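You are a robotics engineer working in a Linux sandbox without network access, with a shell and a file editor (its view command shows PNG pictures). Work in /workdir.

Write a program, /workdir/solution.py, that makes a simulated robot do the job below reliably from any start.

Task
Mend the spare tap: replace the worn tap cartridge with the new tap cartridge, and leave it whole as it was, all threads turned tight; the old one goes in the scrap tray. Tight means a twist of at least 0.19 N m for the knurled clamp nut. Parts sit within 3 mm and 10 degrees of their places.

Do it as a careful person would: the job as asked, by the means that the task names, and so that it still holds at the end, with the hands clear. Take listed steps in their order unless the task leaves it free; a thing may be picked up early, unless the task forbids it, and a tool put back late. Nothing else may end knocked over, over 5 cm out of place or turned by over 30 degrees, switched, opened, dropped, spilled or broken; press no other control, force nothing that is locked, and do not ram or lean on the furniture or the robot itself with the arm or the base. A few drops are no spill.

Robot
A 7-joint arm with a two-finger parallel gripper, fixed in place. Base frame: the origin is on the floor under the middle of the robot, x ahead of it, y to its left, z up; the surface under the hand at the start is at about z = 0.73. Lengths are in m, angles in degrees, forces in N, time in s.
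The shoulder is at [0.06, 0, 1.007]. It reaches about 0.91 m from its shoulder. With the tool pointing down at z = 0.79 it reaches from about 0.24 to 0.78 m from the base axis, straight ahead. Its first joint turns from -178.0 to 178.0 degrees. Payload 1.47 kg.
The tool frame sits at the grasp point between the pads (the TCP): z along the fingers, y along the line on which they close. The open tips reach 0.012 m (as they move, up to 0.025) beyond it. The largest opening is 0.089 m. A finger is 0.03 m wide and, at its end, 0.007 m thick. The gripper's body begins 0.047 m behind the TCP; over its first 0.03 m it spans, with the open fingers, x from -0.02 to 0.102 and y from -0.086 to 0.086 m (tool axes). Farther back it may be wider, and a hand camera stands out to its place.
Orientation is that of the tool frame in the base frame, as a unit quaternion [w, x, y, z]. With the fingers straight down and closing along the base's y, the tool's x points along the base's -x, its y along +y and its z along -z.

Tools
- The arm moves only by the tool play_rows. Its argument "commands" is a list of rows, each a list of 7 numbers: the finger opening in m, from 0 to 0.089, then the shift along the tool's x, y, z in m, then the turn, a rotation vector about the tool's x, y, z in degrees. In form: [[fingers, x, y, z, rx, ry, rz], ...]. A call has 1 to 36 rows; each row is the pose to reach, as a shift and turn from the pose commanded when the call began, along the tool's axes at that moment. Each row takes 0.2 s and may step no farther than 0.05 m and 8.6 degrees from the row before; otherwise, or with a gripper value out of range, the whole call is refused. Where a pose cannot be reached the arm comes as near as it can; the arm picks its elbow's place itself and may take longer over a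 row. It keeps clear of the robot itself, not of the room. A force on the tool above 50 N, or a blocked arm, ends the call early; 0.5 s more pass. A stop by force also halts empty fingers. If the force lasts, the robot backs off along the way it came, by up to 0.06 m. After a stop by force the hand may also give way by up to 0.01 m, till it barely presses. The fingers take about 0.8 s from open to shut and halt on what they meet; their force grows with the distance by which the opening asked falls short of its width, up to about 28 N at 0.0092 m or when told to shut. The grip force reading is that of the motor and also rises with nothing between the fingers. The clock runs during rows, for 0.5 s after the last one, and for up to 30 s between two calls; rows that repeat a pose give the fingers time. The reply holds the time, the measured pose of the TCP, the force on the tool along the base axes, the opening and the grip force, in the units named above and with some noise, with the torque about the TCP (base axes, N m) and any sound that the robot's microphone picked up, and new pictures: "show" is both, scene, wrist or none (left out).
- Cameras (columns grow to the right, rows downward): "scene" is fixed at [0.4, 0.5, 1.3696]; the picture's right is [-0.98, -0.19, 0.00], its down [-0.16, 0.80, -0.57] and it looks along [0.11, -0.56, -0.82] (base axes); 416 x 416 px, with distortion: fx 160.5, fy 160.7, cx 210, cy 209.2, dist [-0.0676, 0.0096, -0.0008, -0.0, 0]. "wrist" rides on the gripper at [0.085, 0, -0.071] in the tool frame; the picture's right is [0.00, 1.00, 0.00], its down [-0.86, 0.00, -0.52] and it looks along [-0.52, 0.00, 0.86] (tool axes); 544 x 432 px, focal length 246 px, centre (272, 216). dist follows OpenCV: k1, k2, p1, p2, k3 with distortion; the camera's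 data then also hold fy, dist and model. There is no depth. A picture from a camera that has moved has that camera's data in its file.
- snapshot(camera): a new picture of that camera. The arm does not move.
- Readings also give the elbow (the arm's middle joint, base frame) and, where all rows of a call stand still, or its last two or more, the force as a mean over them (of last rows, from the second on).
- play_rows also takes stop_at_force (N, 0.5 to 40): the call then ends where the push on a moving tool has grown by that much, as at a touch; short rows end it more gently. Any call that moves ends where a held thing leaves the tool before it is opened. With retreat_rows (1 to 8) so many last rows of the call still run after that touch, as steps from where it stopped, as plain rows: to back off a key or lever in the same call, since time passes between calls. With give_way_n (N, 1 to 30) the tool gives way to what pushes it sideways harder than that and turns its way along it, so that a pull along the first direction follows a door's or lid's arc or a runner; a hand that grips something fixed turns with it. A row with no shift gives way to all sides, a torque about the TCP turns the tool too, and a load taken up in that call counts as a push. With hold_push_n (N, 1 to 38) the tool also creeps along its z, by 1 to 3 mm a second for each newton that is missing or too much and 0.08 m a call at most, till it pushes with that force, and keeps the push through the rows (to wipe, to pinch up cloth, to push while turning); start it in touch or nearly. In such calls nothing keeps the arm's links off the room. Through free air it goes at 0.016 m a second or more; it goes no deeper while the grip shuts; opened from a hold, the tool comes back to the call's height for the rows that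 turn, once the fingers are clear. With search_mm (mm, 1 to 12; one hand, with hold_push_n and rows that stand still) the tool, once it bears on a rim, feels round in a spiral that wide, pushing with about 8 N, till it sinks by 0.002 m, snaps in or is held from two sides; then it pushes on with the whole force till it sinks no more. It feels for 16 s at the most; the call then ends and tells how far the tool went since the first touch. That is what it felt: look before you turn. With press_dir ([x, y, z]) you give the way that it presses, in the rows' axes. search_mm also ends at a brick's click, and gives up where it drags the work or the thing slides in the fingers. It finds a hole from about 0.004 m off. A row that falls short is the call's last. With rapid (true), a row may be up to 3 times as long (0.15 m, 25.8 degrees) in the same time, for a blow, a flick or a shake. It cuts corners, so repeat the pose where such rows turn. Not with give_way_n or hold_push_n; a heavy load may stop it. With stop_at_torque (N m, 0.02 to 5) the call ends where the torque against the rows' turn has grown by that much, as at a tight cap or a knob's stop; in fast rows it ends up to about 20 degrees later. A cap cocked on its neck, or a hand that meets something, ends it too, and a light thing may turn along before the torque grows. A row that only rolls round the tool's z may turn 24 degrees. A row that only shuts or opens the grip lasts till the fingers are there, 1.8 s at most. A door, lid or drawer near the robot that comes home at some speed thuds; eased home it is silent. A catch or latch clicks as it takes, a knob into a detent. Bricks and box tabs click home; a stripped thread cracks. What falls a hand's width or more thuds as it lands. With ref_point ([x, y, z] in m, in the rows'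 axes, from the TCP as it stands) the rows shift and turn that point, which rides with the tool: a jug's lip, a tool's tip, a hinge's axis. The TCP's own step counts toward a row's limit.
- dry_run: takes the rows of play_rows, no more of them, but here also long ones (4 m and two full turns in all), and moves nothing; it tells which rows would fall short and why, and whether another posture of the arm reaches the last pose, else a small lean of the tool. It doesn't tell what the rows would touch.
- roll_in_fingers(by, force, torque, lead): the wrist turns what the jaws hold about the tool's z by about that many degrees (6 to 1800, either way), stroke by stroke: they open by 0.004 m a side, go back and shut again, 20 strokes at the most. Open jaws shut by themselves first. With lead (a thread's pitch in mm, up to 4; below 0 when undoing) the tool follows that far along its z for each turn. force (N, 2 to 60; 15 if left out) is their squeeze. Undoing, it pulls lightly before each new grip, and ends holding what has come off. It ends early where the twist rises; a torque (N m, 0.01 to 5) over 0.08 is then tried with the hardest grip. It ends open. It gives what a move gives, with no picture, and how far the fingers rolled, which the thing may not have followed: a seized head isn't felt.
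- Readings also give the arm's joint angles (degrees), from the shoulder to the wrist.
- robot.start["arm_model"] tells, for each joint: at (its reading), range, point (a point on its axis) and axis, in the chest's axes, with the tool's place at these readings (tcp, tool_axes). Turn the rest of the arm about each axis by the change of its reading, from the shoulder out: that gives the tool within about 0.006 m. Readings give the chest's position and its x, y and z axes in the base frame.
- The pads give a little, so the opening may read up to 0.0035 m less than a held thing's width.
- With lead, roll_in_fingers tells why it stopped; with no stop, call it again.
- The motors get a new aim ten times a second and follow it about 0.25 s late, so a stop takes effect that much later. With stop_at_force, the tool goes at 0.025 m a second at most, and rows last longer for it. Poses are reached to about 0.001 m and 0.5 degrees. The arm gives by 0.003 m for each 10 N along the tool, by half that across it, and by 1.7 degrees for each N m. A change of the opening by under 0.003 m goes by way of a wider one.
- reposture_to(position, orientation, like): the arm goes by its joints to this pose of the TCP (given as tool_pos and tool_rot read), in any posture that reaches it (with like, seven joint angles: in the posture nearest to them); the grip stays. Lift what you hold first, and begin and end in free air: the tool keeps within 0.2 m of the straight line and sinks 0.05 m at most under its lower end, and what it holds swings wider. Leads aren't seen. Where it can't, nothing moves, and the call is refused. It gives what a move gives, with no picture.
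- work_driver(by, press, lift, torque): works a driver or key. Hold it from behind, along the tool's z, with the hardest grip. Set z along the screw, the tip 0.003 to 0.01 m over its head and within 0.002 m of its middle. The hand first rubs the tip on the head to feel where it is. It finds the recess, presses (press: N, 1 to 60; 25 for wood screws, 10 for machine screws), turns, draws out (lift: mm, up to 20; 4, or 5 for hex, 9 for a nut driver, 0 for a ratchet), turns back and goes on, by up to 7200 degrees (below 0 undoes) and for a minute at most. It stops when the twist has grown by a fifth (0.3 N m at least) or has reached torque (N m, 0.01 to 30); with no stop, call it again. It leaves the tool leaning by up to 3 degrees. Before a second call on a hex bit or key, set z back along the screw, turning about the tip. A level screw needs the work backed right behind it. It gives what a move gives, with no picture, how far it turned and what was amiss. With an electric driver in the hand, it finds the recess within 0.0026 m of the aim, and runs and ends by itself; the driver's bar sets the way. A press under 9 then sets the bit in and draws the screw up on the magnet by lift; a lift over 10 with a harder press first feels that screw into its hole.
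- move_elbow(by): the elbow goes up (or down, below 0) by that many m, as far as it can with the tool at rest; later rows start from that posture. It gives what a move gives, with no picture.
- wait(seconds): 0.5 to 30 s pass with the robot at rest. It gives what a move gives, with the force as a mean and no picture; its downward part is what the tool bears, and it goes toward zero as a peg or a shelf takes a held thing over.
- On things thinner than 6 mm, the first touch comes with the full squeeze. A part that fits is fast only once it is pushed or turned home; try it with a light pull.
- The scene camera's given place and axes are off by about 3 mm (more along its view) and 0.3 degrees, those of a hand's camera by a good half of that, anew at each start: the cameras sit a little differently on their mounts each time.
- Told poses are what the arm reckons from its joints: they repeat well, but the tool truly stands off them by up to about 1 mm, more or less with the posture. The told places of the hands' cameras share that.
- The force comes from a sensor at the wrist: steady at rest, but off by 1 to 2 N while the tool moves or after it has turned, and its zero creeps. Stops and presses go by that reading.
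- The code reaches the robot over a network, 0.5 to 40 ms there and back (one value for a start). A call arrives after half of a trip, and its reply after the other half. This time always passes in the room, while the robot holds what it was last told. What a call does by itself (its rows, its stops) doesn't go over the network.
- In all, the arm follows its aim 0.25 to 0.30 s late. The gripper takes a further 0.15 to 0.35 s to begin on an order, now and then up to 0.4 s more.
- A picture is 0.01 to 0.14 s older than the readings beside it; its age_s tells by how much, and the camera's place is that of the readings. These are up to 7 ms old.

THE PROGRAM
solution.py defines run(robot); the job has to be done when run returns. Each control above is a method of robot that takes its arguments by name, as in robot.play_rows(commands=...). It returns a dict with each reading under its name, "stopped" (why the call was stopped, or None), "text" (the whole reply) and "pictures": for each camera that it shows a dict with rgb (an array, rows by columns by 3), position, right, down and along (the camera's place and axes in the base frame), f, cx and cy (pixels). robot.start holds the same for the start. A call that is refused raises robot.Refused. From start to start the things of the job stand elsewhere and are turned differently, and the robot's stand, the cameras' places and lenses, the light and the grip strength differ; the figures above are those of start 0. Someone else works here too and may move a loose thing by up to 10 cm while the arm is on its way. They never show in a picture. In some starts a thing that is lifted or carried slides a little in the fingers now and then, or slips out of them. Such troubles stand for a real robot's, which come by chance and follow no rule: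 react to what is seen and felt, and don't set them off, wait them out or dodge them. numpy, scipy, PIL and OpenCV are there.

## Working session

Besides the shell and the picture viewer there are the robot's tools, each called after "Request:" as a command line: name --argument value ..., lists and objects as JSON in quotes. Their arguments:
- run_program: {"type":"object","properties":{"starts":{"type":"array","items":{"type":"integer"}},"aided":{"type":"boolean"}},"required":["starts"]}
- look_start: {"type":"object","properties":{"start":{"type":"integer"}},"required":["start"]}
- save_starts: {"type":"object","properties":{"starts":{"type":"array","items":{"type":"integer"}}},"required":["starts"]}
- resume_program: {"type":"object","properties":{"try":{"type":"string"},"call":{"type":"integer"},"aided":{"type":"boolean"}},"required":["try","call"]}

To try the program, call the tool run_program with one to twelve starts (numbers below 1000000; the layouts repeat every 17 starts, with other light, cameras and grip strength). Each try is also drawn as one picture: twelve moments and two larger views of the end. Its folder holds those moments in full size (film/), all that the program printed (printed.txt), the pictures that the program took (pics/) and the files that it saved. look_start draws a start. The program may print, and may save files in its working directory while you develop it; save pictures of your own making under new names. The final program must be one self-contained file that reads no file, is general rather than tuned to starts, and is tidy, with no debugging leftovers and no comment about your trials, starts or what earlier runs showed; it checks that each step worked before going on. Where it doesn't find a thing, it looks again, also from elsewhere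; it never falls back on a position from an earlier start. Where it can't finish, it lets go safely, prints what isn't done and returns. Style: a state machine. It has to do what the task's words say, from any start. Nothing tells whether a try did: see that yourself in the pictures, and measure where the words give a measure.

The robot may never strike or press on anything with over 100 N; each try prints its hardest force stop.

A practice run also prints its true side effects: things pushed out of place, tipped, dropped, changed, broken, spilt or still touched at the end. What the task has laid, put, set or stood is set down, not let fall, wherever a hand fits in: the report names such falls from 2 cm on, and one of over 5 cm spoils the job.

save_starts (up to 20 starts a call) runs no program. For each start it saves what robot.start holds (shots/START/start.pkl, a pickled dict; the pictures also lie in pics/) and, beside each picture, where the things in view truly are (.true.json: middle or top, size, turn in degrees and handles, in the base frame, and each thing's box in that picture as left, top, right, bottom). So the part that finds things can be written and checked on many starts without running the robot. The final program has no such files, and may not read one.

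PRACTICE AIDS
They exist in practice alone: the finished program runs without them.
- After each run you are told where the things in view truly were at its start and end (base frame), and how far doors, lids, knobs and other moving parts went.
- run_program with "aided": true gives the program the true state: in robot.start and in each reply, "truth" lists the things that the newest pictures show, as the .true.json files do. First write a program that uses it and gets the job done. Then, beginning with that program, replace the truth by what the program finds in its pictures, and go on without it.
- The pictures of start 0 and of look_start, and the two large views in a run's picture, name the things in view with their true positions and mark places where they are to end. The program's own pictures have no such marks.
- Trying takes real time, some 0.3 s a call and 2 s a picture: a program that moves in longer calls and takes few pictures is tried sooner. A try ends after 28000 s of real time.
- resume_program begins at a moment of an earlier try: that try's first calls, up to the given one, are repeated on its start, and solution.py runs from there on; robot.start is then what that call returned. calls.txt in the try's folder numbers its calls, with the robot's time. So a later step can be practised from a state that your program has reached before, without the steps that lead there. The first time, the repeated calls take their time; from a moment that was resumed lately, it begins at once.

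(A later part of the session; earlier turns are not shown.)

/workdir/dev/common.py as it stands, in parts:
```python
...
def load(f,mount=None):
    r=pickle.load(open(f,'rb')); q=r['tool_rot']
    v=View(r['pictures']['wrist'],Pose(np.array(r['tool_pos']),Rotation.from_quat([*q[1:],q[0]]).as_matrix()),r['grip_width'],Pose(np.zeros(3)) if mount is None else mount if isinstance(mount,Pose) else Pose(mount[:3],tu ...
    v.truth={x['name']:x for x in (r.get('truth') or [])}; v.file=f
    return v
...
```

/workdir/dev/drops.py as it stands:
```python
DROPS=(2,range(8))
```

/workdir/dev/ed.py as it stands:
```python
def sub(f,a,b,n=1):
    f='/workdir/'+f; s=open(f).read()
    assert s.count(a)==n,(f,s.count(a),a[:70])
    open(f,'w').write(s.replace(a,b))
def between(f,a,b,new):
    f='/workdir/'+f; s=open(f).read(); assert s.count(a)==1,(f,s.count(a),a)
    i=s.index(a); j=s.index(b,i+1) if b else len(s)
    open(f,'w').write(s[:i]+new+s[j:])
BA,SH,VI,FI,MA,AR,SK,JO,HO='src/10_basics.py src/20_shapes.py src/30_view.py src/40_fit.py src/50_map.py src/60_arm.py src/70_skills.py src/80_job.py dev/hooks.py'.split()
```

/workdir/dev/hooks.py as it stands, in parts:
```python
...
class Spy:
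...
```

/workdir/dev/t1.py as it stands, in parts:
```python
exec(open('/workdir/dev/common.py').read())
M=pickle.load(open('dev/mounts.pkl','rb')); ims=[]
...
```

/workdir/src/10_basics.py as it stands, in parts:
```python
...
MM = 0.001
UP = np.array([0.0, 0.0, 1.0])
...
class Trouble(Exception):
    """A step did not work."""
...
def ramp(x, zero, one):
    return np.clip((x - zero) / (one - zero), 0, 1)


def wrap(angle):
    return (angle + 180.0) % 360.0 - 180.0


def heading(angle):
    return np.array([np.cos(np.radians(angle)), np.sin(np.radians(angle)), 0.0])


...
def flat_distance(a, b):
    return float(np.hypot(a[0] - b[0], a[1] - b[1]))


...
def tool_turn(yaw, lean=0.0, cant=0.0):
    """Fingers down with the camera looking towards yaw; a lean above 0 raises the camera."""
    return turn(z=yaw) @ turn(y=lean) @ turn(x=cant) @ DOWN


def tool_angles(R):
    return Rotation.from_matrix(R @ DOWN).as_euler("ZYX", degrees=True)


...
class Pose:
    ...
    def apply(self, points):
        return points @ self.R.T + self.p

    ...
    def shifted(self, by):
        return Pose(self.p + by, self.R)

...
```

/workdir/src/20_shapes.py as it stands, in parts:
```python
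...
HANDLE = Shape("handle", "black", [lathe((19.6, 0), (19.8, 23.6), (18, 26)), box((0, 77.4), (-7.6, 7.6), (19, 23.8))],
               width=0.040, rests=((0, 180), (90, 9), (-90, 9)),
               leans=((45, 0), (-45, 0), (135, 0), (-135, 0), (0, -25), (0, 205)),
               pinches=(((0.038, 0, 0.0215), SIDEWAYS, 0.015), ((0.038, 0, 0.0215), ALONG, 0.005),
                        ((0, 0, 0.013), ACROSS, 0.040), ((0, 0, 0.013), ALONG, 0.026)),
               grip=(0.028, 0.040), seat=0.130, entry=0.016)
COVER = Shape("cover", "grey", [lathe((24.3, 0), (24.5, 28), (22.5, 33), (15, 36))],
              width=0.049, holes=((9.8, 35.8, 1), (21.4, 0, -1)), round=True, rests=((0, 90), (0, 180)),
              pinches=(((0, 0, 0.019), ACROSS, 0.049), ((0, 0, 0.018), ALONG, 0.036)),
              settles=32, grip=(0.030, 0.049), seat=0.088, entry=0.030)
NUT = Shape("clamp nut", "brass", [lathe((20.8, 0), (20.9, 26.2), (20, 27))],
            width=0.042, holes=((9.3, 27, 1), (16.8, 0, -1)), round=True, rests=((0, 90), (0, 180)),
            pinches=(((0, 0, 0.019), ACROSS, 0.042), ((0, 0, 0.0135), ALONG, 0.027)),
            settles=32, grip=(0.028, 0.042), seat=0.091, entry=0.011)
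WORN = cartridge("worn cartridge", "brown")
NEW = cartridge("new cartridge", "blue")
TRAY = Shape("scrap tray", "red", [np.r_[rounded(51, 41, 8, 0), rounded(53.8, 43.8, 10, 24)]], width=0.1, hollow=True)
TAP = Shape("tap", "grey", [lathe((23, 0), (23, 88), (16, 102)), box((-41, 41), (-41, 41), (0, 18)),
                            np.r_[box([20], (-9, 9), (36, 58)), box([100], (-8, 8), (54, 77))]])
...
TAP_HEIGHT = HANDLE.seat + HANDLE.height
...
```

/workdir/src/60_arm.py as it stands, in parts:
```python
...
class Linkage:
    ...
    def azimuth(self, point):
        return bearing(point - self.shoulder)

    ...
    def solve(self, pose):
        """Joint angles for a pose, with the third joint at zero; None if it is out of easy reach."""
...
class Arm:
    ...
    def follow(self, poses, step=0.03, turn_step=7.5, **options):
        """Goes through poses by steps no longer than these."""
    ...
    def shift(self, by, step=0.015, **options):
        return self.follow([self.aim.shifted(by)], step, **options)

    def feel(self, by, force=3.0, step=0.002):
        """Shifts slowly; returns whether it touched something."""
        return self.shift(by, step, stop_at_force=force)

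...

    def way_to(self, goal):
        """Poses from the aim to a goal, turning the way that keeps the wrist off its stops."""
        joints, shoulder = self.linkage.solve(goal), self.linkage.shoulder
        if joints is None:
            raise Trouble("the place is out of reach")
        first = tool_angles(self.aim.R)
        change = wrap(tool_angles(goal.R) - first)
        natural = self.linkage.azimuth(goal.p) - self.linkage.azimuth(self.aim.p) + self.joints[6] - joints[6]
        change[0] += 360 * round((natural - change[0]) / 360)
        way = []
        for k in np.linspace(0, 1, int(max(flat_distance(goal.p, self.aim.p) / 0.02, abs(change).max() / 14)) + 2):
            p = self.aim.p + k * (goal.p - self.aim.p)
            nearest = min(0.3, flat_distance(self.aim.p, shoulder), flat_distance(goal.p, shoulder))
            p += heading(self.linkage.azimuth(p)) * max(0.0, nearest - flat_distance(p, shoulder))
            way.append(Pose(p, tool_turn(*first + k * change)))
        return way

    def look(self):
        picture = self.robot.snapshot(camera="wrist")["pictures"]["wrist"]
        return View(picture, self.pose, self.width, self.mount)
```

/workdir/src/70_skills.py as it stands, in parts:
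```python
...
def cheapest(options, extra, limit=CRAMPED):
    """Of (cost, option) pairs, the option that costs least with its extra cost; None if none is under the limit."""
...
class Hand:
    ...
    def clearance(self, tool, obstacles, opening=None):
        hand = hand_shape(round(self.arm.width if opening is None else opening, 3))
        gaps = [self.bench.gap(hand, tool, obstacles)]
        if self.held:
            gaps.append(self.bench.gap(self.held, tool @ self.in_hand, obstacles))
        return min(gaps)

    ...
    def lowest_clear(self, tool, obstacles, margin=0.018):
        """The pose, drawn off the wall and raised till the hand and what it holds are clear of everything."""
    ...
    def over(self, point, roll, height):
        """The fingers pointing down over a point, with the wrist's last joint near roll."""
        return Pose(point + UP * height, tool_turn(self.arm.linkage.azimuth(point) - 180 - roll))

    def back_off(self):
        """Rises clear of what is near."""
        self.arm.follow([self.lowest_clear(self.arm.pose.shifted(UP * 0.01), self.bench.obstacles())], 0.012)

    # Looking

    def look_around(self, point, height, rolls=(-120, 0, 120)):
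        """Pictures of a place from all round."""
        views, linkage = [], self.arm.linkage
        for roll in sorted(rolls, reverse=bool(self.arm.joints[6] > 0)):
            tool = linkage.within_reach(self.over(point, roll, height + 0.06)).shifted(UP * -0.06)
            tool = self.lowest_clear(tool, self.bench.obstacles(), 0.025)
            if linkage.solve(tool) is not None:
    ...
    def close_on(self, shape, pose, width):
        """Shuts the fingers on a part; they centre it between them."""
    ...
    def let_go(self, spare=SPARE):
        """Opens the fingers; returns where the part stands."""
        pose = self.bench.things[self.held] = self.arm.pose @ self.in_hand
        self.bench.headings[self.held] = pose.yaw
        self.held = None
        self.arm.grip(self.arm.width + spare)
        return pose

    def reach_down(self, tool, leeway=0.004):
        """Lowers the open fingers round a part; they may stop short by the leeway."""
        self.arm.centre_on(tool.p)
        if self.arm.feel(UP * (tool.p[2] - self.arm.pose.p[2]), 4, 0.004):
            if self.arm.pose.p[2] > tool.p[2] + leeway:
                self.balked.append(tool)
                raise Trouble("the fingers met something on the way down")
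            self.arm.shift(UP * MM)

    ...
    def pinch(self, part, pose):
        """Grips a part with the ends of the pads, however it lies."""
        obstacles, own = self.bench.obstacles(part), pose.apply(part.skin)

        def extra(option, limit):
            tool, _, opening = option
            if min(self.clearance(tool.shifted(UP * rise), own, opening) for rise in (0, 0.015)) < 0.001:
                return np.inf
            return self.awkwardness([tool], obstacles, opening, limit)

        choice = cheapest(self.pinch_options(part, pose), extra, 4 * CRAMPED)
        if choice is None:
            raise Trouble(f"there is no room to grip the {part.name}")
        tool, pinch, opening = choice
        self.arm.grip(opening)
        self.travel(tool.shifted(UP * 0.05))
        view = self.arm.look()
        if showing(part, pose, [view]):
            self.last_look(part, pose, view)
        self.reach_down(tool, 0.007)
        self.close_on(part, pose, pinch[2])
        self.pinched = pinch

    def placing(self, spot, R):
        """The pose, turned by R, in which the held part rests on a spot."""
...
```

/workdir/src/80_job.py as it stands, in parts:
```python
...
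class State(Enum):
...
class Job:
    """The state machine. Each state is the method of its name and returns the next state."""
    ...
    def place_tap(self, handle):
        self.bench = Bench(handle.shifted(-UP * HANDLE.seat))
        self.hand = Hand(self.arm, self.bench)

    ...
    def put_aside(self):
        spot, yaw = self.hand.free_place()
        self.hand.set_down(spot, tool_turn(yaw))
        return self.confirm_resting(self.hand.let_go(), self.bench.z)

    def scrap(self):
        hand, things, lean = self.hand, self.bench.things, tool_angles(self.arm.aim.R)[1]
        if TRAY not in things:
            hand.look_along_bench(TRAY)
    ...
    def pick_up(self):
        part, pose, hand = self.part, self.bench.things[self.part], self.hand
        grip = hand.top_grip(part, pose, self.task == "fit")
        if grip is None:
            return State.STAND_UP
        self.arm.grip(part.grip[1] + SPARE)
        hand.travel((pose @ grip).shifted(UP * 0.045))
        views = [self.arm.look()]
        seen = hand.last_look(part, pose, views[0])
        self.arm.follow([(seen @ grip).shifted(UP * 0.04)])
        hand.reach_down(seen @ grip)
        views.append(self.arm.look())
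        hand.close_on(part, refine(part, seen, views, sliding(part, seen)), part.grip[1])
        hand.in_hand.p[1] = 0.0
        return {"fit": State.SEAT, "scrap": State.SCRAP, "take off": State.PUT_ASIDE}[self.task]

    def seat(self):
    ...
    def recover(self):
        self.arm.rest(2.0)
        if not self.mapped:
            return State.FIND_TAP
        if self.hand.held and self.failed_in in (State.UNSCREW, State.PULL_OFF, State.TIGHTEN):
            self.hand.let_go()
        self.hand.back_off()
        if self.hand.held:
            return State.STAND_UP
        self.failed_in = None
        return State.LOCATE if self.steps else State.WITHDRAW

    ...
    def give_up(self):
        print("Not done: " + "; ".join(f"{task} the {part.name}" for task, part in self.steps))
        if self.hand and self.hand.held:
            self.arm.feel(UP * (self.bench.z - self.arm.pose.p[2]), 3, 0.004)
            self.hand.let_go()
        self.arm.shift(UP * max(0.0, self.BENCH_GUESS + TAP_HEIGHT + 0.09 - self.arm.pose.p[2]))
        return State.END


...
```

View /workdir/runs/027_start79/film.png

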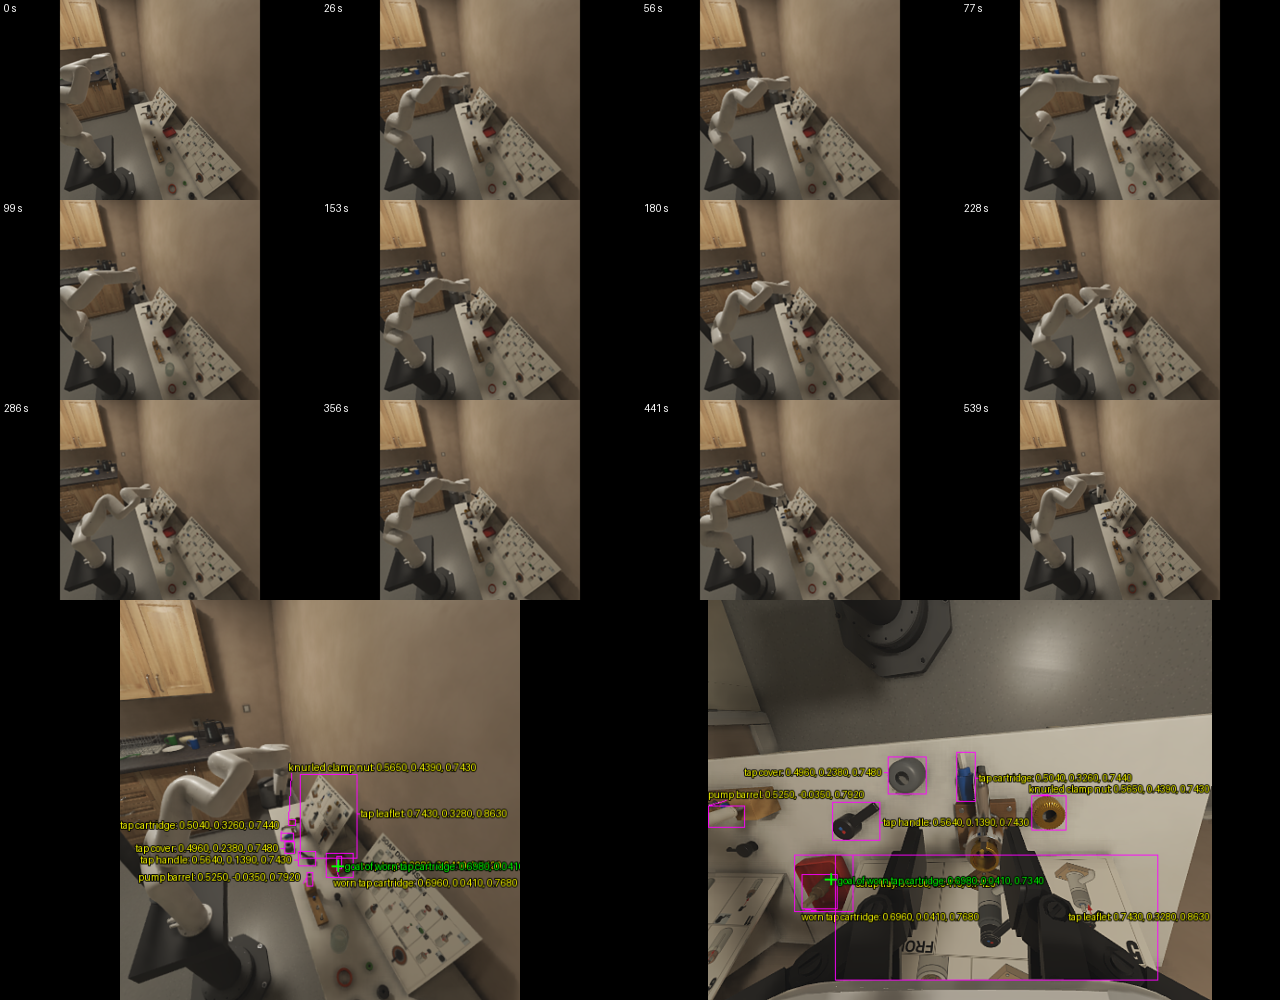

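```bash
cd /workdir; ls dev; cat dev/build; cat dev/fake.py; cat dev/ed.py
```

```text
aided1.py
build
clouds.py
common.py
drops.py
ed.py
exp_nut.py
fake.py
hooks.py
idx.pkl
idx.py
last
lg
lib0.py
mkdata.py
mont.py
mounts.pkl
py
shapefit.py
show.py
solution_022.py
sum
t1.py
tab.py
#!/bin/bash
cd /workdir; cat src/*.py "$@" > solution.py; python -c "import solution"
from common import *
class FakeRobot:
    def __init__(s,f=None):
        s.start=pickle.load(open('/workdir/shots/0/start.pkl','rb'))
        if f: s.start={**s.start,**pickle.load(open(f,'rb'))}
class Got(Exception): pass
def fake(d):
    arm=Arm(FakeRobot(sorted(glob.glob(d+'/v*.pkl'))[-1])); B=loadbench(d); H=Hand(arm,B)
    arm.grip=lambda o:setattr(arm,'width',o)
    def tr(g): raise Got(g)
    H.travel=tr
    return H
def sub(f,a,b,n=1):
    f='/workdir/'+f; s=open(f).read()
    assert s.count(a)==n,(f,s.count(a),a[:70])
    open(f,'w').write(s.replace(a,b))
def between(f,a,b,new):
    f='/workdir/'+f; s=open(f).read(); assert s.count(a)==1,(f,s.count(a),a)
    i=s.index(a); j=s.index(b,i+1) if b else len(s)
    open(f,'w').write(s[:i]+new+s[j:])
BA,SH,VI,FI,MA,AR,SK,JO,HO='src/10_basics.py src/20_shapes.py src/30_view.py src/40_fit.py src/50_map.py src/60_arm.py src/70_skills.py src/80_job.py dev/hooks.py'.split()
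```

```bash
cd /workdir; grep -n "DROP\|^==\|^!!" runs/027_start78/log.txt | cut -c1-120 | sed -n 12,40p; cat runs/027_start78/printed.txt | cut -c1-150 | uniq -c
```

```text
133:== PUT_ASIDE cover call 107 cpu 32
148:== DECIDE cover call 114 cpu 32
149:== DECIDE clamp nut call 114 cpu 32
150:== GRIP_ON_TAP clamp nut call 114 cpu 32
159:== UNSCREW clamp nut call 122 cpu 32
198:== PULL_OFF clamp nut call 160 cpu 32
201:== PUT_ASIDE clamp nut call 162 cpu 32
204:      DROP
206:!! Slipped it slipped out of the fingers
207:== RECOVER clamp nut call 167 cpu 33
210:== LOCATE clamp nut call 169 cpu 33
245:== DECIDE clamp nut call 184 cpu 41
246:== STAND_UP clamp nut call 184 cpu 41
274:== LOCATE clamp nut call 196 cpu 45
302:== DECIDE clamp nut call 209 cpu 48
303:== STAND_UP clamp nut call 209 cpu 48
319:!! Trouble the arm did not get there: out of reach
320:== RECOVER clamp nut call 220 cpu 54
323:== STAND_UP clamp nut call 222 cpu 54
325:!! Trouble the arm did not get there: out of reach
326:== RECOVER clamp nut call 223 cpu 63
329:== STAND_UP clamp nut call 225 cpu 63
331:!! Trouble the arm did not get there: out of reach
332:== RECOVER clamp nut call 226 cpu 70
335:== STAND_UP clamp nut call 228 cpu 70
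337:!! Trouble the arm did not get there: out of reach
338:== RECOVER clamp nut call 229 cpu 77
341:== STAND_UP clamp nut call 231 cpu 77
343:!! Trouble the arm did not get there: out of reach
      1 PUT_ASIDE: it slipped out of the fingers
     12 STAND_UP: the arm did not get there: out of reach
      1 Not done: take off the clamp nut; scrap the worn cartridge; fit the new cartridge; fit the clamp nut; fit the cover; fit the handle
```

```bash
cd /workdir; sed -n '238,262p;296,333p' runs/027_start78/log.txt | grep -v "fit 0.[01]" | cut -c1-330
```

```text
      fit 0.54 scrap tray 628.4 -11.3 741.9 yaw 163 tilt 0 | err -0.6 0.7 -0.1 yaw -0 truetilt 0 free 3 0.0s
      fit 0.76 cover 413.4 194.7 747.9 yaw 82 tilt 0 | err 1.4 0.7 -0.1 yaw 3 truetilt 0 free 3 0.0s
      fit 0.60 clamp nut 422.3 -40.5 750.8 yaw -3 tilt 90 | err 0.3 0.5 0.8 yaw -0 truetilt 90 free 3 0.6s
      fit 0.20 clamp nut 427.2 -52.6 750.8 yaw 99 tilt 90 | err 5.2 -11.6 0.8 yaw 102 truetilt 90 free 3 0.5s
      fit 0.60 clamp nut 422.3 -40.5 750.8 yaw -3 tilt 90 | err 0.3 0.5 0.8 yaw -0 truetilt 90 free 3 0.5s
      fit 0.63 clamp nut 422.2 -40.6 750.1 yaw -91 tilt 89 | err 0.2 0.4 0.1 yaw -88 truetilt 90 free 6 2.6s
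== DECIDE clamp nut call 184 cpu 41
== STAND_UP clamp nut call 184 cpu 41
185 stand_up/pinch/grip t355 421.3 -39.3 894.6 a -66 0 0 F 0.4 0.2 0.6 T 0.0 w48.8 J -15 145 -5 49 -116
186 stand_up/pinch/travel t358 422.6 -30.1 817.0 a -93 -32 -0 F 1.2 0.4 0.5 T -0.09 w48.8 J 6 143 -42 50 -44
187 stand_up/pinch/look PIC
      fit 0.70 clamp nut 422.6 -39.6 750.8 yaw -3 tilt 90 | err 0.6 1.4 0.8 yaw -0 truetilt 90 free 3 0.0s
188 stand_up/pinch/reach_down/feel t361 422.4 -30.3 767.9 a -93 -32 -0 F -0.3 0.1 -0.1 T 0.02 w48.8 J 4 143 -48 45 -36
189 stand_up/pinch/close_on/grip t362 422.7 -30.2 768.0 a -93 -32 -0 F 0.1 0.0 0.0 T 0.01 w26.8 J 4 143 -48 44 -36
190 stand_up/put_right/free_place/find_place/travel t373 485.2 17.7 808.2 a 114 -32 -0 F 0.1 0.1 -1.3 T 0.0 w26.8 J -4 121 31 62 35
191 stand_up/put_right/free_place/find_place/travel t374 488.0 20.4 807.6 a 107 -32 -0 F 0.2 0.2 -1.6 T 0.02 w26.8 J -4 124 35 59 39
192 stand_up/put_right/free_place/find_place/look PIC
      fit 0.45 scrap tray 627.6 -12.2 741.9 yaw 164 tilt 0 | err -1.4 -0.2 -0.1 yaw 1 truetilt 0 free 3 0.0s
      fit 0.68 cover 413.6 194.6 747.9 yaw 76 tilt 0 | err 1.6 0.6 -0.1 yaw -3 truetilt 0 free 3 0.0s
      fit 0.57 clamp nut 485.9 31.8 750.8 yaw -163 tilt 90 | err 0.9 0.8 0.8 yaw -0 truetilt 90 free 3 0.5s
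      fit 0.57 clamp nut 485.9 31.8 750.8 yaw -163 tilt 90 | err 0.9 0.8 0.8 yaw -0 truetilt 90 free 3 0.5s
      fit 0.57 clamp nut 485.9 31.8 750.8 yaw -163 tilt 90 | err 0.9 0.8 0.8 yaw -0 truetilt 90 free 3 0.5s
== DECIDE clamp nut call 209 cpu 48
== STAND_UP clamp nut call 209 cpu 48
210 stand_up/pinch/grip t411 486.1 32.0 845.1 a 64 -0 -0 F -0.6 -0.7 0.3 T 0.0 w63.6 J -10 136 0 41 119
211 stand_up/pinch/travel t414 481.9 26.2 818.9 a 17 0 15 F -1.0 -1.0 0.1 T -0.05 w63.6 J -12 133 22 45 144
212 stand_up/pinch/look PIC
      fit 0.72 clamp nut 485.6 31.4 750.8 yaw -163 tilt 90 | err 0.6 0.4 0.8 yaw -0 truetilt 90 free 3 0.0s
213 stand_up/pinch/reach_down/centre_on t415 481.6 25.8 818.9 a 17 0 15 F -1.2 -0.9 0.0 T -0.06 w63.6 J -12 133 22 45 144
214 stand_up/pinch/reach_down/centre_on t415 481.7 25.8 818.9 a 17 0 15 F -1.1 -0.9 -0.1 T -0.05 w63.6 J -12 133 22 45 144
215 stand_up/pinch/reach_down/feel t418 482.1 25.9 768.8 a 17 0 15 F 0.1 -0.2 0.1 T 0.0 w63.6 J -10 133 28 39 139
216 stand_up/pinch/close_on/grip t420 482.1 25.9 768.9 a 17 0 15 F -0.1 -0.1 0.2 T 0.0 w42.4 J -10 133 28 39 139
217 stand_up/put_right/upend/free_place/find_place/travel t432 481.7 39.6 791.2 a -177 34 6 F 0.3 0.3 0.4 T -0.02 w42.4 J -14 142 -140 5 141
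218 stand_up/put_right/upend/free_place/find_place/travel t437 480.5 49.4 805.9 a -64 58 -0 F -0.4 -0.1 -0.4 T -0.05 w42.4 J 29 66 -163 -84 47 the forearm leant on something, up to 6 N
219 stand_up/put_right/upend/free_place/find_place/look PIC
      fit 0.59 new cartridge 503.4 167.4 763.8 yaw -82 tilt 0 | err 1.4 -3.6 -0.2 yaw 176 truetilt 0 free 3 0.0s
      fit 0.74 cover 413.8 194.0 747.9 yaw 81 tilt 0 | err 1.8 -0.0 -0.1 yaw 2 truetilt 0 free 3 0.0s
220 stand_up/put_right/upend/set_down/travel t440 479.4 50.3 871.3 a -54 58 0 F -0.4 -0.2 -0.7 T -0.05 w42.4 J 43 60 -175 -94 55 out of reach, approached as far as the arm can: row 7 (row 7: joint 5, 6 at its end (1 is at the shoulder); short by 0.01 m and 5.0 degrees)
!! Trouble the arm did not get there: out of reach
== RECOVER clamp nut call 220 cpu 54
221 recover/rest t442 479.3 50.4 871.2 a -54 58 0 F -0.6 -0.1 -0.8 T -0.06 w42.4 J 43 60 -175 -94 55
222 recover/back_off t443 478.4 50.5 881.0 a -54 58 0 F -0.5 -0.1 -1.0 T -0.05 w42.4 J 43 60 -174 -95 55
== STAND_UP clamp nut call 222 cpu 54
223 stand_up/put_right/upend/free_place/find_place/travel t452 478.5 50.5 880.9 a -54 58 0 F -0.4 -0.2 -0.8 T -0.05 w42.4 J 43 60 -174 -95 55 out of reach, approached as far as the arm can: row 2 (row 2: joint 5, 6 at its end (1 is at the shoulder); short by 0.003 m and 7.0 degrees)
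!! Trouble the arm did not get there: out of reach
== RECOVER clamp nut call 223 cpu 63
224 recover/rest t455 478.5 50.5 880.9 a -54 58 0 F -0.3 -0.2 -0.9 T -0.05 w42.4 J 43 60 -174 -95 55
225 recover/back_off t456 477.4 51.0 891.0 a -54 58 1 F -0.6 0.0 -0.8 T -0.07 w42.4 J 43 62 -173 -94 55
== STAND_UP clamp nut call 225 cpu 63
226 stand_up/put_right/upend/free_place/find_place/travel t464 477.5 51.0 890.9 a -54 58 1 F -0.5 -0.2 -0.9 T -0.06 w42.4 J 43 62 -173 -94 55 out of reach, approached as far as the arm can: row 2 (row 2: joint 5, 6 at its end (1 is at the shoulder); short by 0.0 m and 7.0 degrees)
!! Trouble the arm did not get there: out of reach
== RECOVER clamp nut call 226 cpu 70
227 recover/rest t467 477.5 51.0 890.9 a -54 58 1 F -0.4 -0.2 -0.7 T -0.05 w42.4 J 43 62 -173 -94 55
```

```bash
cd /workdir; cat > /tmp/e.py <<'EOF'
import sys; sys.path.insert(0,'/workdir/dev')
from ed import *
between(AR,'    def way_to(self, goal):','    def look(self):','''    def way_to(self, goal):
        """Poses from the aim to a goal that keep the wrist off its stops; in a long turn the hand hangs straight."""
        joints, shoulder = self.linkage.solve(goal), self.linkage.shoulder
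        if joints is None:
            raise Trouble("the place is out of reach")
        first, last = tool_angles(self.aim.R), tool_angles(goal.R)
        change = wrap(last - first)
        natural = self.linkage.azimuth(goal.p) - self.linkage.azimuth(self.aim.p) + self.joints[6] - joints[6]
        change[0] += 360 * round((natural - change[0]) / 360)
        way, leaning = [], 60 / max(abs(change[0]), 60)
        for k in np.linspace(0, 1, int(max(flat_distance(goal.p, self.aim.p) / 0.02, abs(change).max() / 14)) + 2):
            p = self.aim.p + k * (goal.p - self.aim.p)
            nearest = min(0.3, flat_distance(self.aim.p, shoulder), flat_distance(goal.p, shoulder))
            p += heading(self.linkage.azimuth(p)) * max(0.0, nearest - flat_distance(p, shoulder))
            slant = first[1:] * ramp(k, leaning, 0) + last[1:] * ramp(k, 1 - leaning, 1)
            way.append(Pose(p, tool_turn(first[0] + k * change[0], *slant)))
        return way

''')
between(SK,'    def back_off(self):','    # Looking','''    def way_out(self, tool, obstacles):
        """The nearest pose from which the held part can be lifted: it may lie under something, such as the spout."""
        def hindrance(aside, _):
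            path = [0.3 * aside, 0.6 * aside] + [aside + UP * rise for rise in np.arange(0, 0.08, 0.01)]
            return sum(max(0.0, 4 - self.clearance(tool.shifted(by), obstacles) / MM) for by in path)

        asides = [(20 * far, far * heading(self.bench.tap.yaw + angle))
                  for far in np.arange(0, 0.1, 0.01) for angle in range(0, 360, 30)]
        return tool.shifted(cheapest(asides, hindrance, np.inf))

    def back_off(self):
        """Rises gently clear of what is near."""
        tool, obstacles = self.arm.pose.shifted(UP * 0.003), self.bench.obstacles()
        path = [tool]
        if self.held and (tool @ self.in_hand).apply(self.held.points)[:, 2].min() < self.bench.z + 0.04:
            path.append(self.way_out(tool, obstacles))
        if self.arm.follow(path + [self.lowest_clear(path[-1].shifted(UP * 0.007), obstacles)], 0.005,
                           stop_at_force=20):
            raise Trouble("something keeps the hand from rising")

''')
sub(SK,'''        self.close_on(part, pose, pinch[2])
        self.pinched = pinch
''','''        self.close_on(part, pose, pinch[2])
        self.pinched = pinch
        self.back_off()
''')
sub(SK,'''    def reach_down(self, tool, leeway=0.004):''','''    def abandon(self):
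        """Lowers the held part onto whatever is under it and lets go."""
        self.arm.feel(UP * (self.bench.z - self.arm.pose.p[2]), 3, 0.004)
        self.let_go()

    def reach_down(self, tool, leeway=0.004):''')
sub(JO,'''            self.hand.let_go()
        self.hand.back_off()
''','''            self.hand.let_go()
        elif self.hand.held and self.failed_in is State.RECOVER:
            self.hand.abandon()
        self.hand.back_off()
''')
sub(JO,'''            self.arm.feel(UP * (self.bench.z - self.arm.pose.p[2]), 3, 0.004)
            self.hand.let_go()
        self.arm.shift(UP * max(0.0, self.BENCH_GUESS + TAP_HEIGHT + 0.09 - self.arm.pose.p[2]))
''','''            self.hand.abandon()
        self.arm.feel(UP * max(0.0, self.BENCH_GUESS + TAP_HEIGHT + 0.09 - self.arm.pose.p[2]), 20, 0.005)
''')
sub(JO,'''        hand.in_hand.p[1] = 0.0
''','''        hand.in_hand.p[1] = 0.0
        hand.back_off()
''')
EOF
python /tmp/e.py; grep -n "def ramp" -A4 src/10_basics.py; grep -n "def tool_angles" -A8 src/10_basics.py; dev/build dev/hooks.py dev/drops.py; cat dev/common.py | head -50
```

```text
38:def ramp(x, zero, one):
39-    return np.clip((x - zero) / (one - zero), 0, 1)
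40-
41-
42-def wrap(angle):
76:def tool_angles(R):
77-    return Rotation.from_matrix(R @ DOWN).as_euler("ZYX", degrees=True)
78-
79-
80-@dataclass
81-class Pose:
82-    p: np.ndarray
83-    R: np.ndarray = field(default_factory=lambda: np.eye(3))
84-
import glob,pickle,sys,os,time
exec(''.join(open(f).read() for f in sorted(glob.glob('/workdir/src/*.py'))))
from PIL import Image
np.set_printoptions(precision=4, suppress=True, linewidth=200)
def load(f,mount=None):
    r=pickle.load(open(f,'rb')); q=r['tool_rot']
    v=View(r['pictures']['wrist'],Pose(np.array(r['tool_pos']),Rotation.from_quat([*q[1:],q[0]]).as_matrix()),r['grip_width'],Pose(np.zeros(3)) if mount is None else mount if isinstance(mount,Pose) else Pose(mount[:3],turn(*mount[3:])))
    v.truth={x['name']:x for x in (r.get('truth') or [])}; v.file=f
    return v
def tile(ims,cols,out):
    H=max(i.shape[0] for i in ims);W=max(i.shape[1] for i in ims)
    m=np.zeros((-(-len(ims)//cols)*H,cols*W,3),np.uint8)
    for j,i in enumerate(ims): m[j//cols*H:j//cols*H+i.shape[0],j%cols*W:j%cols*W+i.shape[1]]=i if i.ndim==3 else i[...,None]
    Image.fromarray(m).save(f'/workdir/pics/{out}.png')
def u8(x,g=210): return np.clip(x*g,0,255).astype(np.uint8)
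def calib(d,verbose=False):
    m=Pose(np.zeros(3)); vs=[load(f'{d}/{n}.pkl',m) for n in ('map1','top','h0','h90','h180') if os.path.exists(f'{d}/{n}.pkl')]+[load(sorted(glob.glob(d+'/h_grip*.pkl'),key=len)[0],m)]
    T=np.array([*vs[0].truth['tap cover']['centre'][:2],0.886]); h=vs[0].truth['tap cover']['yaw']-90
    obs=[min(v.dot_pairs(),key=lambda p:np.linalg.norm(p.mean(0)-v.project(T))) for v in vs]
    def res(x):
        m.p=x[:3]*MM; m.R=turn(*x[3:6]); c=T+[x[6]*MM,x[7]*MM,0]; e=heading(h+x[8]-90)*x[9]*MM
        return np.concatenate([(v.project(np.array([c+e,c-e]))-o).ravel()/0.3 for v,o in zip(vs,obs)]+[x[:3]/2,x[3:6]/0.2])
    s=least_squares(res,np.r_[np.zeros(9),4]); r=res(s.x)
    if verbose: print(d,np.round(s.x,2),'rms px',np.round(np.sqrt(np.mean(r[:-6]**2))*0.3,2))
    return np.r_[m.p,turn_vector(m.R)]
SH={'h':(HANDLE,'tap handle'),'c':(COVER,'tap cover'),'n':(NUT,'knurled clamp nut'),'w':(WORN,'worn tap cartridge'),'k':(NEW,'tap cartridge')}
def tpose(v,c):
    x=v.truth.get(SH[c][1])
    if not x or x['tilt']>3: return None
    h=x['yaw']-90; p=at_height(x['centre'],x['foot_top_z'][0])-heading(h)*{'h':0.029,'w':0.0017,'k':0.0017}.get(c,0)
    return Pose(p,turn(z=h))
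def crop(v,centre,half,size=400,pts=(),label='',gamma=0.7):
    c=v.project(centre); s=size/(2*half)
    M=np.array([[s,0,size/2-s*c[0]],[0,s,size/2-s*c[1]]])
    im=cv2.warpAffine(u8(v.rgb.clip(0)**gamma),M,(size,size),flags=cv2.INTER_CUBIC)
    for P,col in pts:
        for q in P: cv2.circle(im,tuple(int(x) for x in np.round(((q-c)*s+size/2)*4)),4,col,-1,cv2.LINE_AA,2)
    cv2.putText(im,label,(3,12),0,0.42,(255,0,255),1)
    return im
def overlay(S,P,v,size=300,label='',k=0.9):
    X,N,I=outline(S,P,v); a=v.project(P.apply(S.points))
    return crop(v,P.apply((S.points.max(0)+S.points.min(0))/2),np.ptp(a,axis=0).max()*k,size,[(v.project(P.apply(X)),(0,255,0))],label)
def alltruth(d,names):
    tr={}
    for n in names: tr.update({x['name']:x for x in pickle.load(open(f'{d}/{n}.pkl','rb')).get('truth') or []})
    return tr
NAMES={s.name:s for s in (HANDLE,COVER,NUT,WORN,NEW,TRAY,TAP)}
def loadm(f):
    return load(f,pickle.load(open(f,'rb'))['mount'])
def loadbench(d):
```

```bash
cd /workdir; cat > /tmp/e.py <<'EOF'
import sys; sys.path.insert(0,'/workdir/dev')
from ed import *
sub(JO,'''(State.UNSCREW, State.PULL_OFF, State.TIGHTEN):
            self.hand.let_go()
        elif self.hand.held and self.failed_in is State.RECOVER:
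''','''(State.UNSCREW, State.PULL_OFF, State.TIGHTEN, State.RECOVER):
''')
EOF
python /tmp/e.py; sed -n '/^def loadbench/,/^def /p' dev/common.py
cat > dev/mkresume.py <<'EOF'
# dev/py dev/mkresume.py rundir -> /tmp/resume.py (append after hooks); resumes in LOCATE with the run's last bench
import sys,pickle,base64,zlib
b=pickle.load(open(sys.argv[1]+'/bench.pkl','rb')); st=pickle.load(open('/workdir/shots/0/start.pkl','rb'))
blob=base64.b64encode(zlib.compress(pickle.dumps((b,st['arm_model'])))).decode()
open('/tmp/resume.py','w').write('''
import base64,zlib
def run(robot):
    global SPY,JOB
    b,am=_pk.loads(zlib.decompress(base64.b64decode("%s")))
    SPY=Spy(robot); SPY.start={'arm_model':am,**robot.start}; SPY.n=1; JOB=J=Job(SPY); SPY.arm=J.arm
    N={s.name:s for s in (HANDLE,COVER,NUT,WORN,NEW,TRAY,TAP)}
    J.arm.mount=Pose(**b['mount']); J.place_tap(Pose(**b['tap']).shifted(UP*HANDLE.seat)); B=J.bench
    B.things={N[k]:Pose(**v) for k,v in b['things'].items()}; B.clutter=b['clutter']; B.wall=b['wall']; B.leaflets=[Pose(**p) for p in b['leaflets']]; B.to_edge=b['to_edge']; B.uncovered=b['uncovered']
    J.steps=J.steps[-b['steps']:]; J.mapped=True; J.last_seen=J.arm.pose.p
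    Job.find_tap=lambda s: State.LOCATE
    J.run()
'''%blob)
EOF
python dev/mkresume.py runs/027_start79; dev/build dev/hooks.py /tmp/resume.py; sed -n '226,231p' runs/027_start79/calls.txt | cut -c1-150
```

```text
def loadbench(d):
    b=pickle.load(open(d+'/bench.pkl','rb')); B=Bench(Pose(**b['tap']))
    B.things={NAMES[k]:Pose(**v) for k,v in b['things'].items()}; B.clutter=b['clutter']; B.wall=b.get('wall',-0.27); B.leaflets=[Pose(**v) for v in b.get('leaflets',[])]; B.to_edge=b['to_edge']; B.uncovered=b.get('uncovered',B.uncovered)
    return B
def plan(B,truth=None,extra=(),size=700,half=0.45,centre=None):
226 416.4 s play_rows
227 417.6 s play_rows
228 420.1 s wait
229 420.9 s play_rows
230 422.6 s play_rows
231 426.0 s play_rows
```

Request:
resume_program --try "027_start79" --call 229 --aided true

```text
start 79: the program ran to its end; ended at 821 s after 197 calls; force stops 0; side effects: none; picture: runs/028_start79/film.png
truly, at the start (base frame, m): tap cartridge middle [0.568, 0.221, 0.764], turned 159.0 degrees; tap cover middle [0.585, 0.35, 0.836], turned -90.0 degrees; tap handle middle [0.556, 0.35, 0.873], turned -90.0 degrees; scrap top [0.698, 0.041, 0.734], turned -84.0 degrees
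truly, at the end (base frame, m): tap cover middle [0.585, 0.35, 0.836], turned -97.0 degrees; tap handle middle [0.556, 0.35, 0.873], turned -90.0 degrees; worn tap cartridge middle [0.696, 0.041, 0.768], turned 170.0 degrees; scrap top [0.698, 0.041, 0.734], turned -84.0 degrees; tap leaflet middle [0.743, 0.328, 0.863], turned -89.0 degrees
The clamp nut is tight: it took 0.32 N m.
The tap is mended and the worn cartridge is in the scrap tray.
```

```bash
cd /workdir; dev/lg 028_start79 13 45 0.9 | cut -c1-170
```

```text
13 locate/look_for/inspect/look_around/travel t452 512.2 343.1 844.6 a -23 -0 0 F -2.3 -0.9 2.7 T 0.0 w87.9 J 5 102 -3 50 -117
== STAND_UP new cartridge call 14 cpu 18
15 stand_up/pinch/grip t466 512.0 343.2 844.5 a -23 -0 0 F -2.4 -1.0 2.3 T 0.0 w46.8 J 5 102 -3 50 -117
16 stand_up/pinch/travel t469 493.3 345.9 812.6 a 8 -32 -8 F -2.2 -0.9 3.9 T 0.09 w46.8 J -5 122 -60 26 -89
18 stand_up/pinch/reach_down/centre_on t470 493.0 345.2 812.1 a 8 -32 -8 F -2.7 -0.8 3.5 T 0.08 w46.8 J -5 122 -60 26 -89
19 stand_up/pinch/reach_down/feel t473 493.5 345.1 761.2 a 8 -32 -8 F 0.2 0.3 -0.1 T -0.03 w46.8 J -7 120 -67 22 -80
20 stand_up/pinch/close_on/grip t474 493.2 345.5 761.1 a 8 -32 -9 F 0.4 1.5 -0.1 T -0.04 w24.7 J -7 120 -67 23 -80
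21 stand_up/pinch/back_off t481 414.8 389.8 780.7 a 8 -32 -8 F 0.2 -0.6 -0.2 T 0.03 w24.7 J -3 124 -62 31 -77
22 stand_up/put_right/upend/free_place/find_place/travel t492 479.7 475.2 796.2 a -161 8 0 F 2.2 0.1 -3.8 T 0.0 w24.7 J -15 93 7 41 26
23 stand_up/put_right/upend/free_place/find_place/travel t495 498.7 500.2 809.0 a 148 50 -0 F 2.5 -1.0 -3.9 T -0.06 w24.7 J -52 73 -2 57 98
25 stand_up/put_right/upend/set_down/travel/raise_elbow/reposture t496 498.7 499.9 808.1 a 148 50 -0 F 2.6 -1.2 -4.0 T -0.05 w24.7 J -42 73 -14 58 104
26 stand_up/put_right/upend/set_down/travel/raise_elbow/reposture t497 498.3 500.1 808.5 a 148 50 -0 F 2.2 -1.3 -4.0 T -0.03 w24.7 J -34 73 -24 60 109
27 stand_up/put_right/upend/set_down/travel/raise_elbow/reposture t498 498.6 500.4 809.0 a 148 50 -0 F 2.6 -0.9 -4.1 T -0.08 w24.7 J -22 72 -34 63 114
28 stand_up/put_right/upend/set_down/travel/raise_elbow/reposture t499 498.4 500.1 808.5 a 148 50 -0 F 2.4 -1.2 -4.1 T -0.04 w24.7 J -11 71 -44 67 118
29 stand_up/put_right/upend/set_down/travel/raise_elbow/reposture t500 498.5 500.5 808.5 a 148 50 -0 F 2.8 -1.1 -3.5 T -0.06 w24.7 J -1 70 -52 71 121
30 stand_up/put_right/upend/set_down/travel t501 498.6 499.9 793.3 a 148 50 -0 F 2.6 -0.6 -4.0 T -0.1 w24.7 J -1 70 -52 70 121
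31 stand_up/put_right/upend/set_down/feel t505 498.3 500.6 768.4 a 148 50 -0 F 0.1 0.3 0.4 T -0.02 w24.7 J -2 69 -52 69 123 row 15: TOUCH
32 stand_up/put_right/upend/let_go/grip t506 498.3 500.6 768.3 a 148 50 -0 F 0.0 0.2 0.0 T -0.02 w46.3 J -2 69 -52 69 123
33 stand_up t507 498.2 500.1 813.0 a 148 50 0 F 0.0 -0.4 -0.1 T 0.02 w46.3 J -2 70 -51 71 120
== LOCATE new cartridge call 33 cpu 25
34 locate/look_for/grip t509 498.3 500.3 813.3 a 148 50 -0 F 0.2 -0.3 -0.2 T 0.01 w87.9 J -2 70 -51 71 120
35 locate/look_for/look_around/travel t513 509.2 486.7 969.7 a 107 0 0 F -0.8 0.8 0.6 T -0.01 w87.9 J 11 55 -7 82 123
37 locate/look_for/look_around/travel t518 509.6 486.9 969.4 a -133 -0 -0 F -0.9 1.0 0.7 T 0.0 w87.9 J 31 54 -21 84 9
39 locate/look_for/look_around/travel t522 509.0 487.0 968.7 a -12 0 -0 F -2.6 0.2 2.6 T 0.01 w87.9 J 46 53 -33 87 -106
41 locate/look_for/inspect/look_around/travel/raise_elbow/reposture t526 508.3 487.5 969.4 a -13 0 -0 F -2.8 0.1 3.1 T 0.0 w87.9 J 31 54 -22 84 -110
42 locate/look_for/inspect/look_around/travel/raise_elbow/reposture t527 508.5 486.8 969.3 a -13 0 -0 F -2.8 -0.1 2.9 T 0.0 w87.9 J 16 55 -11 83 -115
43 locate/look_for/inspect/look_around/travel/raise_elbow/reposture t528 508.2 486.9 968.9 a -13 -0 -0 F -2.5 -0.2 2.7 T -0.01 w87.9 J 2 55 -1 82 -119
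44 locate/look_for/inspect/look_around/travel t530 510.9 492.9 843.6 a -13 0 -0 F -2.7 0.0 2.7 T 0.0 w87.9 J 3 68 -2 65 -118
```

```bash
cd /workdir; dev/build dev/hooks.py dev/drops.py; awk 'length>120{print FILENAME": "FNR}' src/*.py
```

```text
(no output)
```

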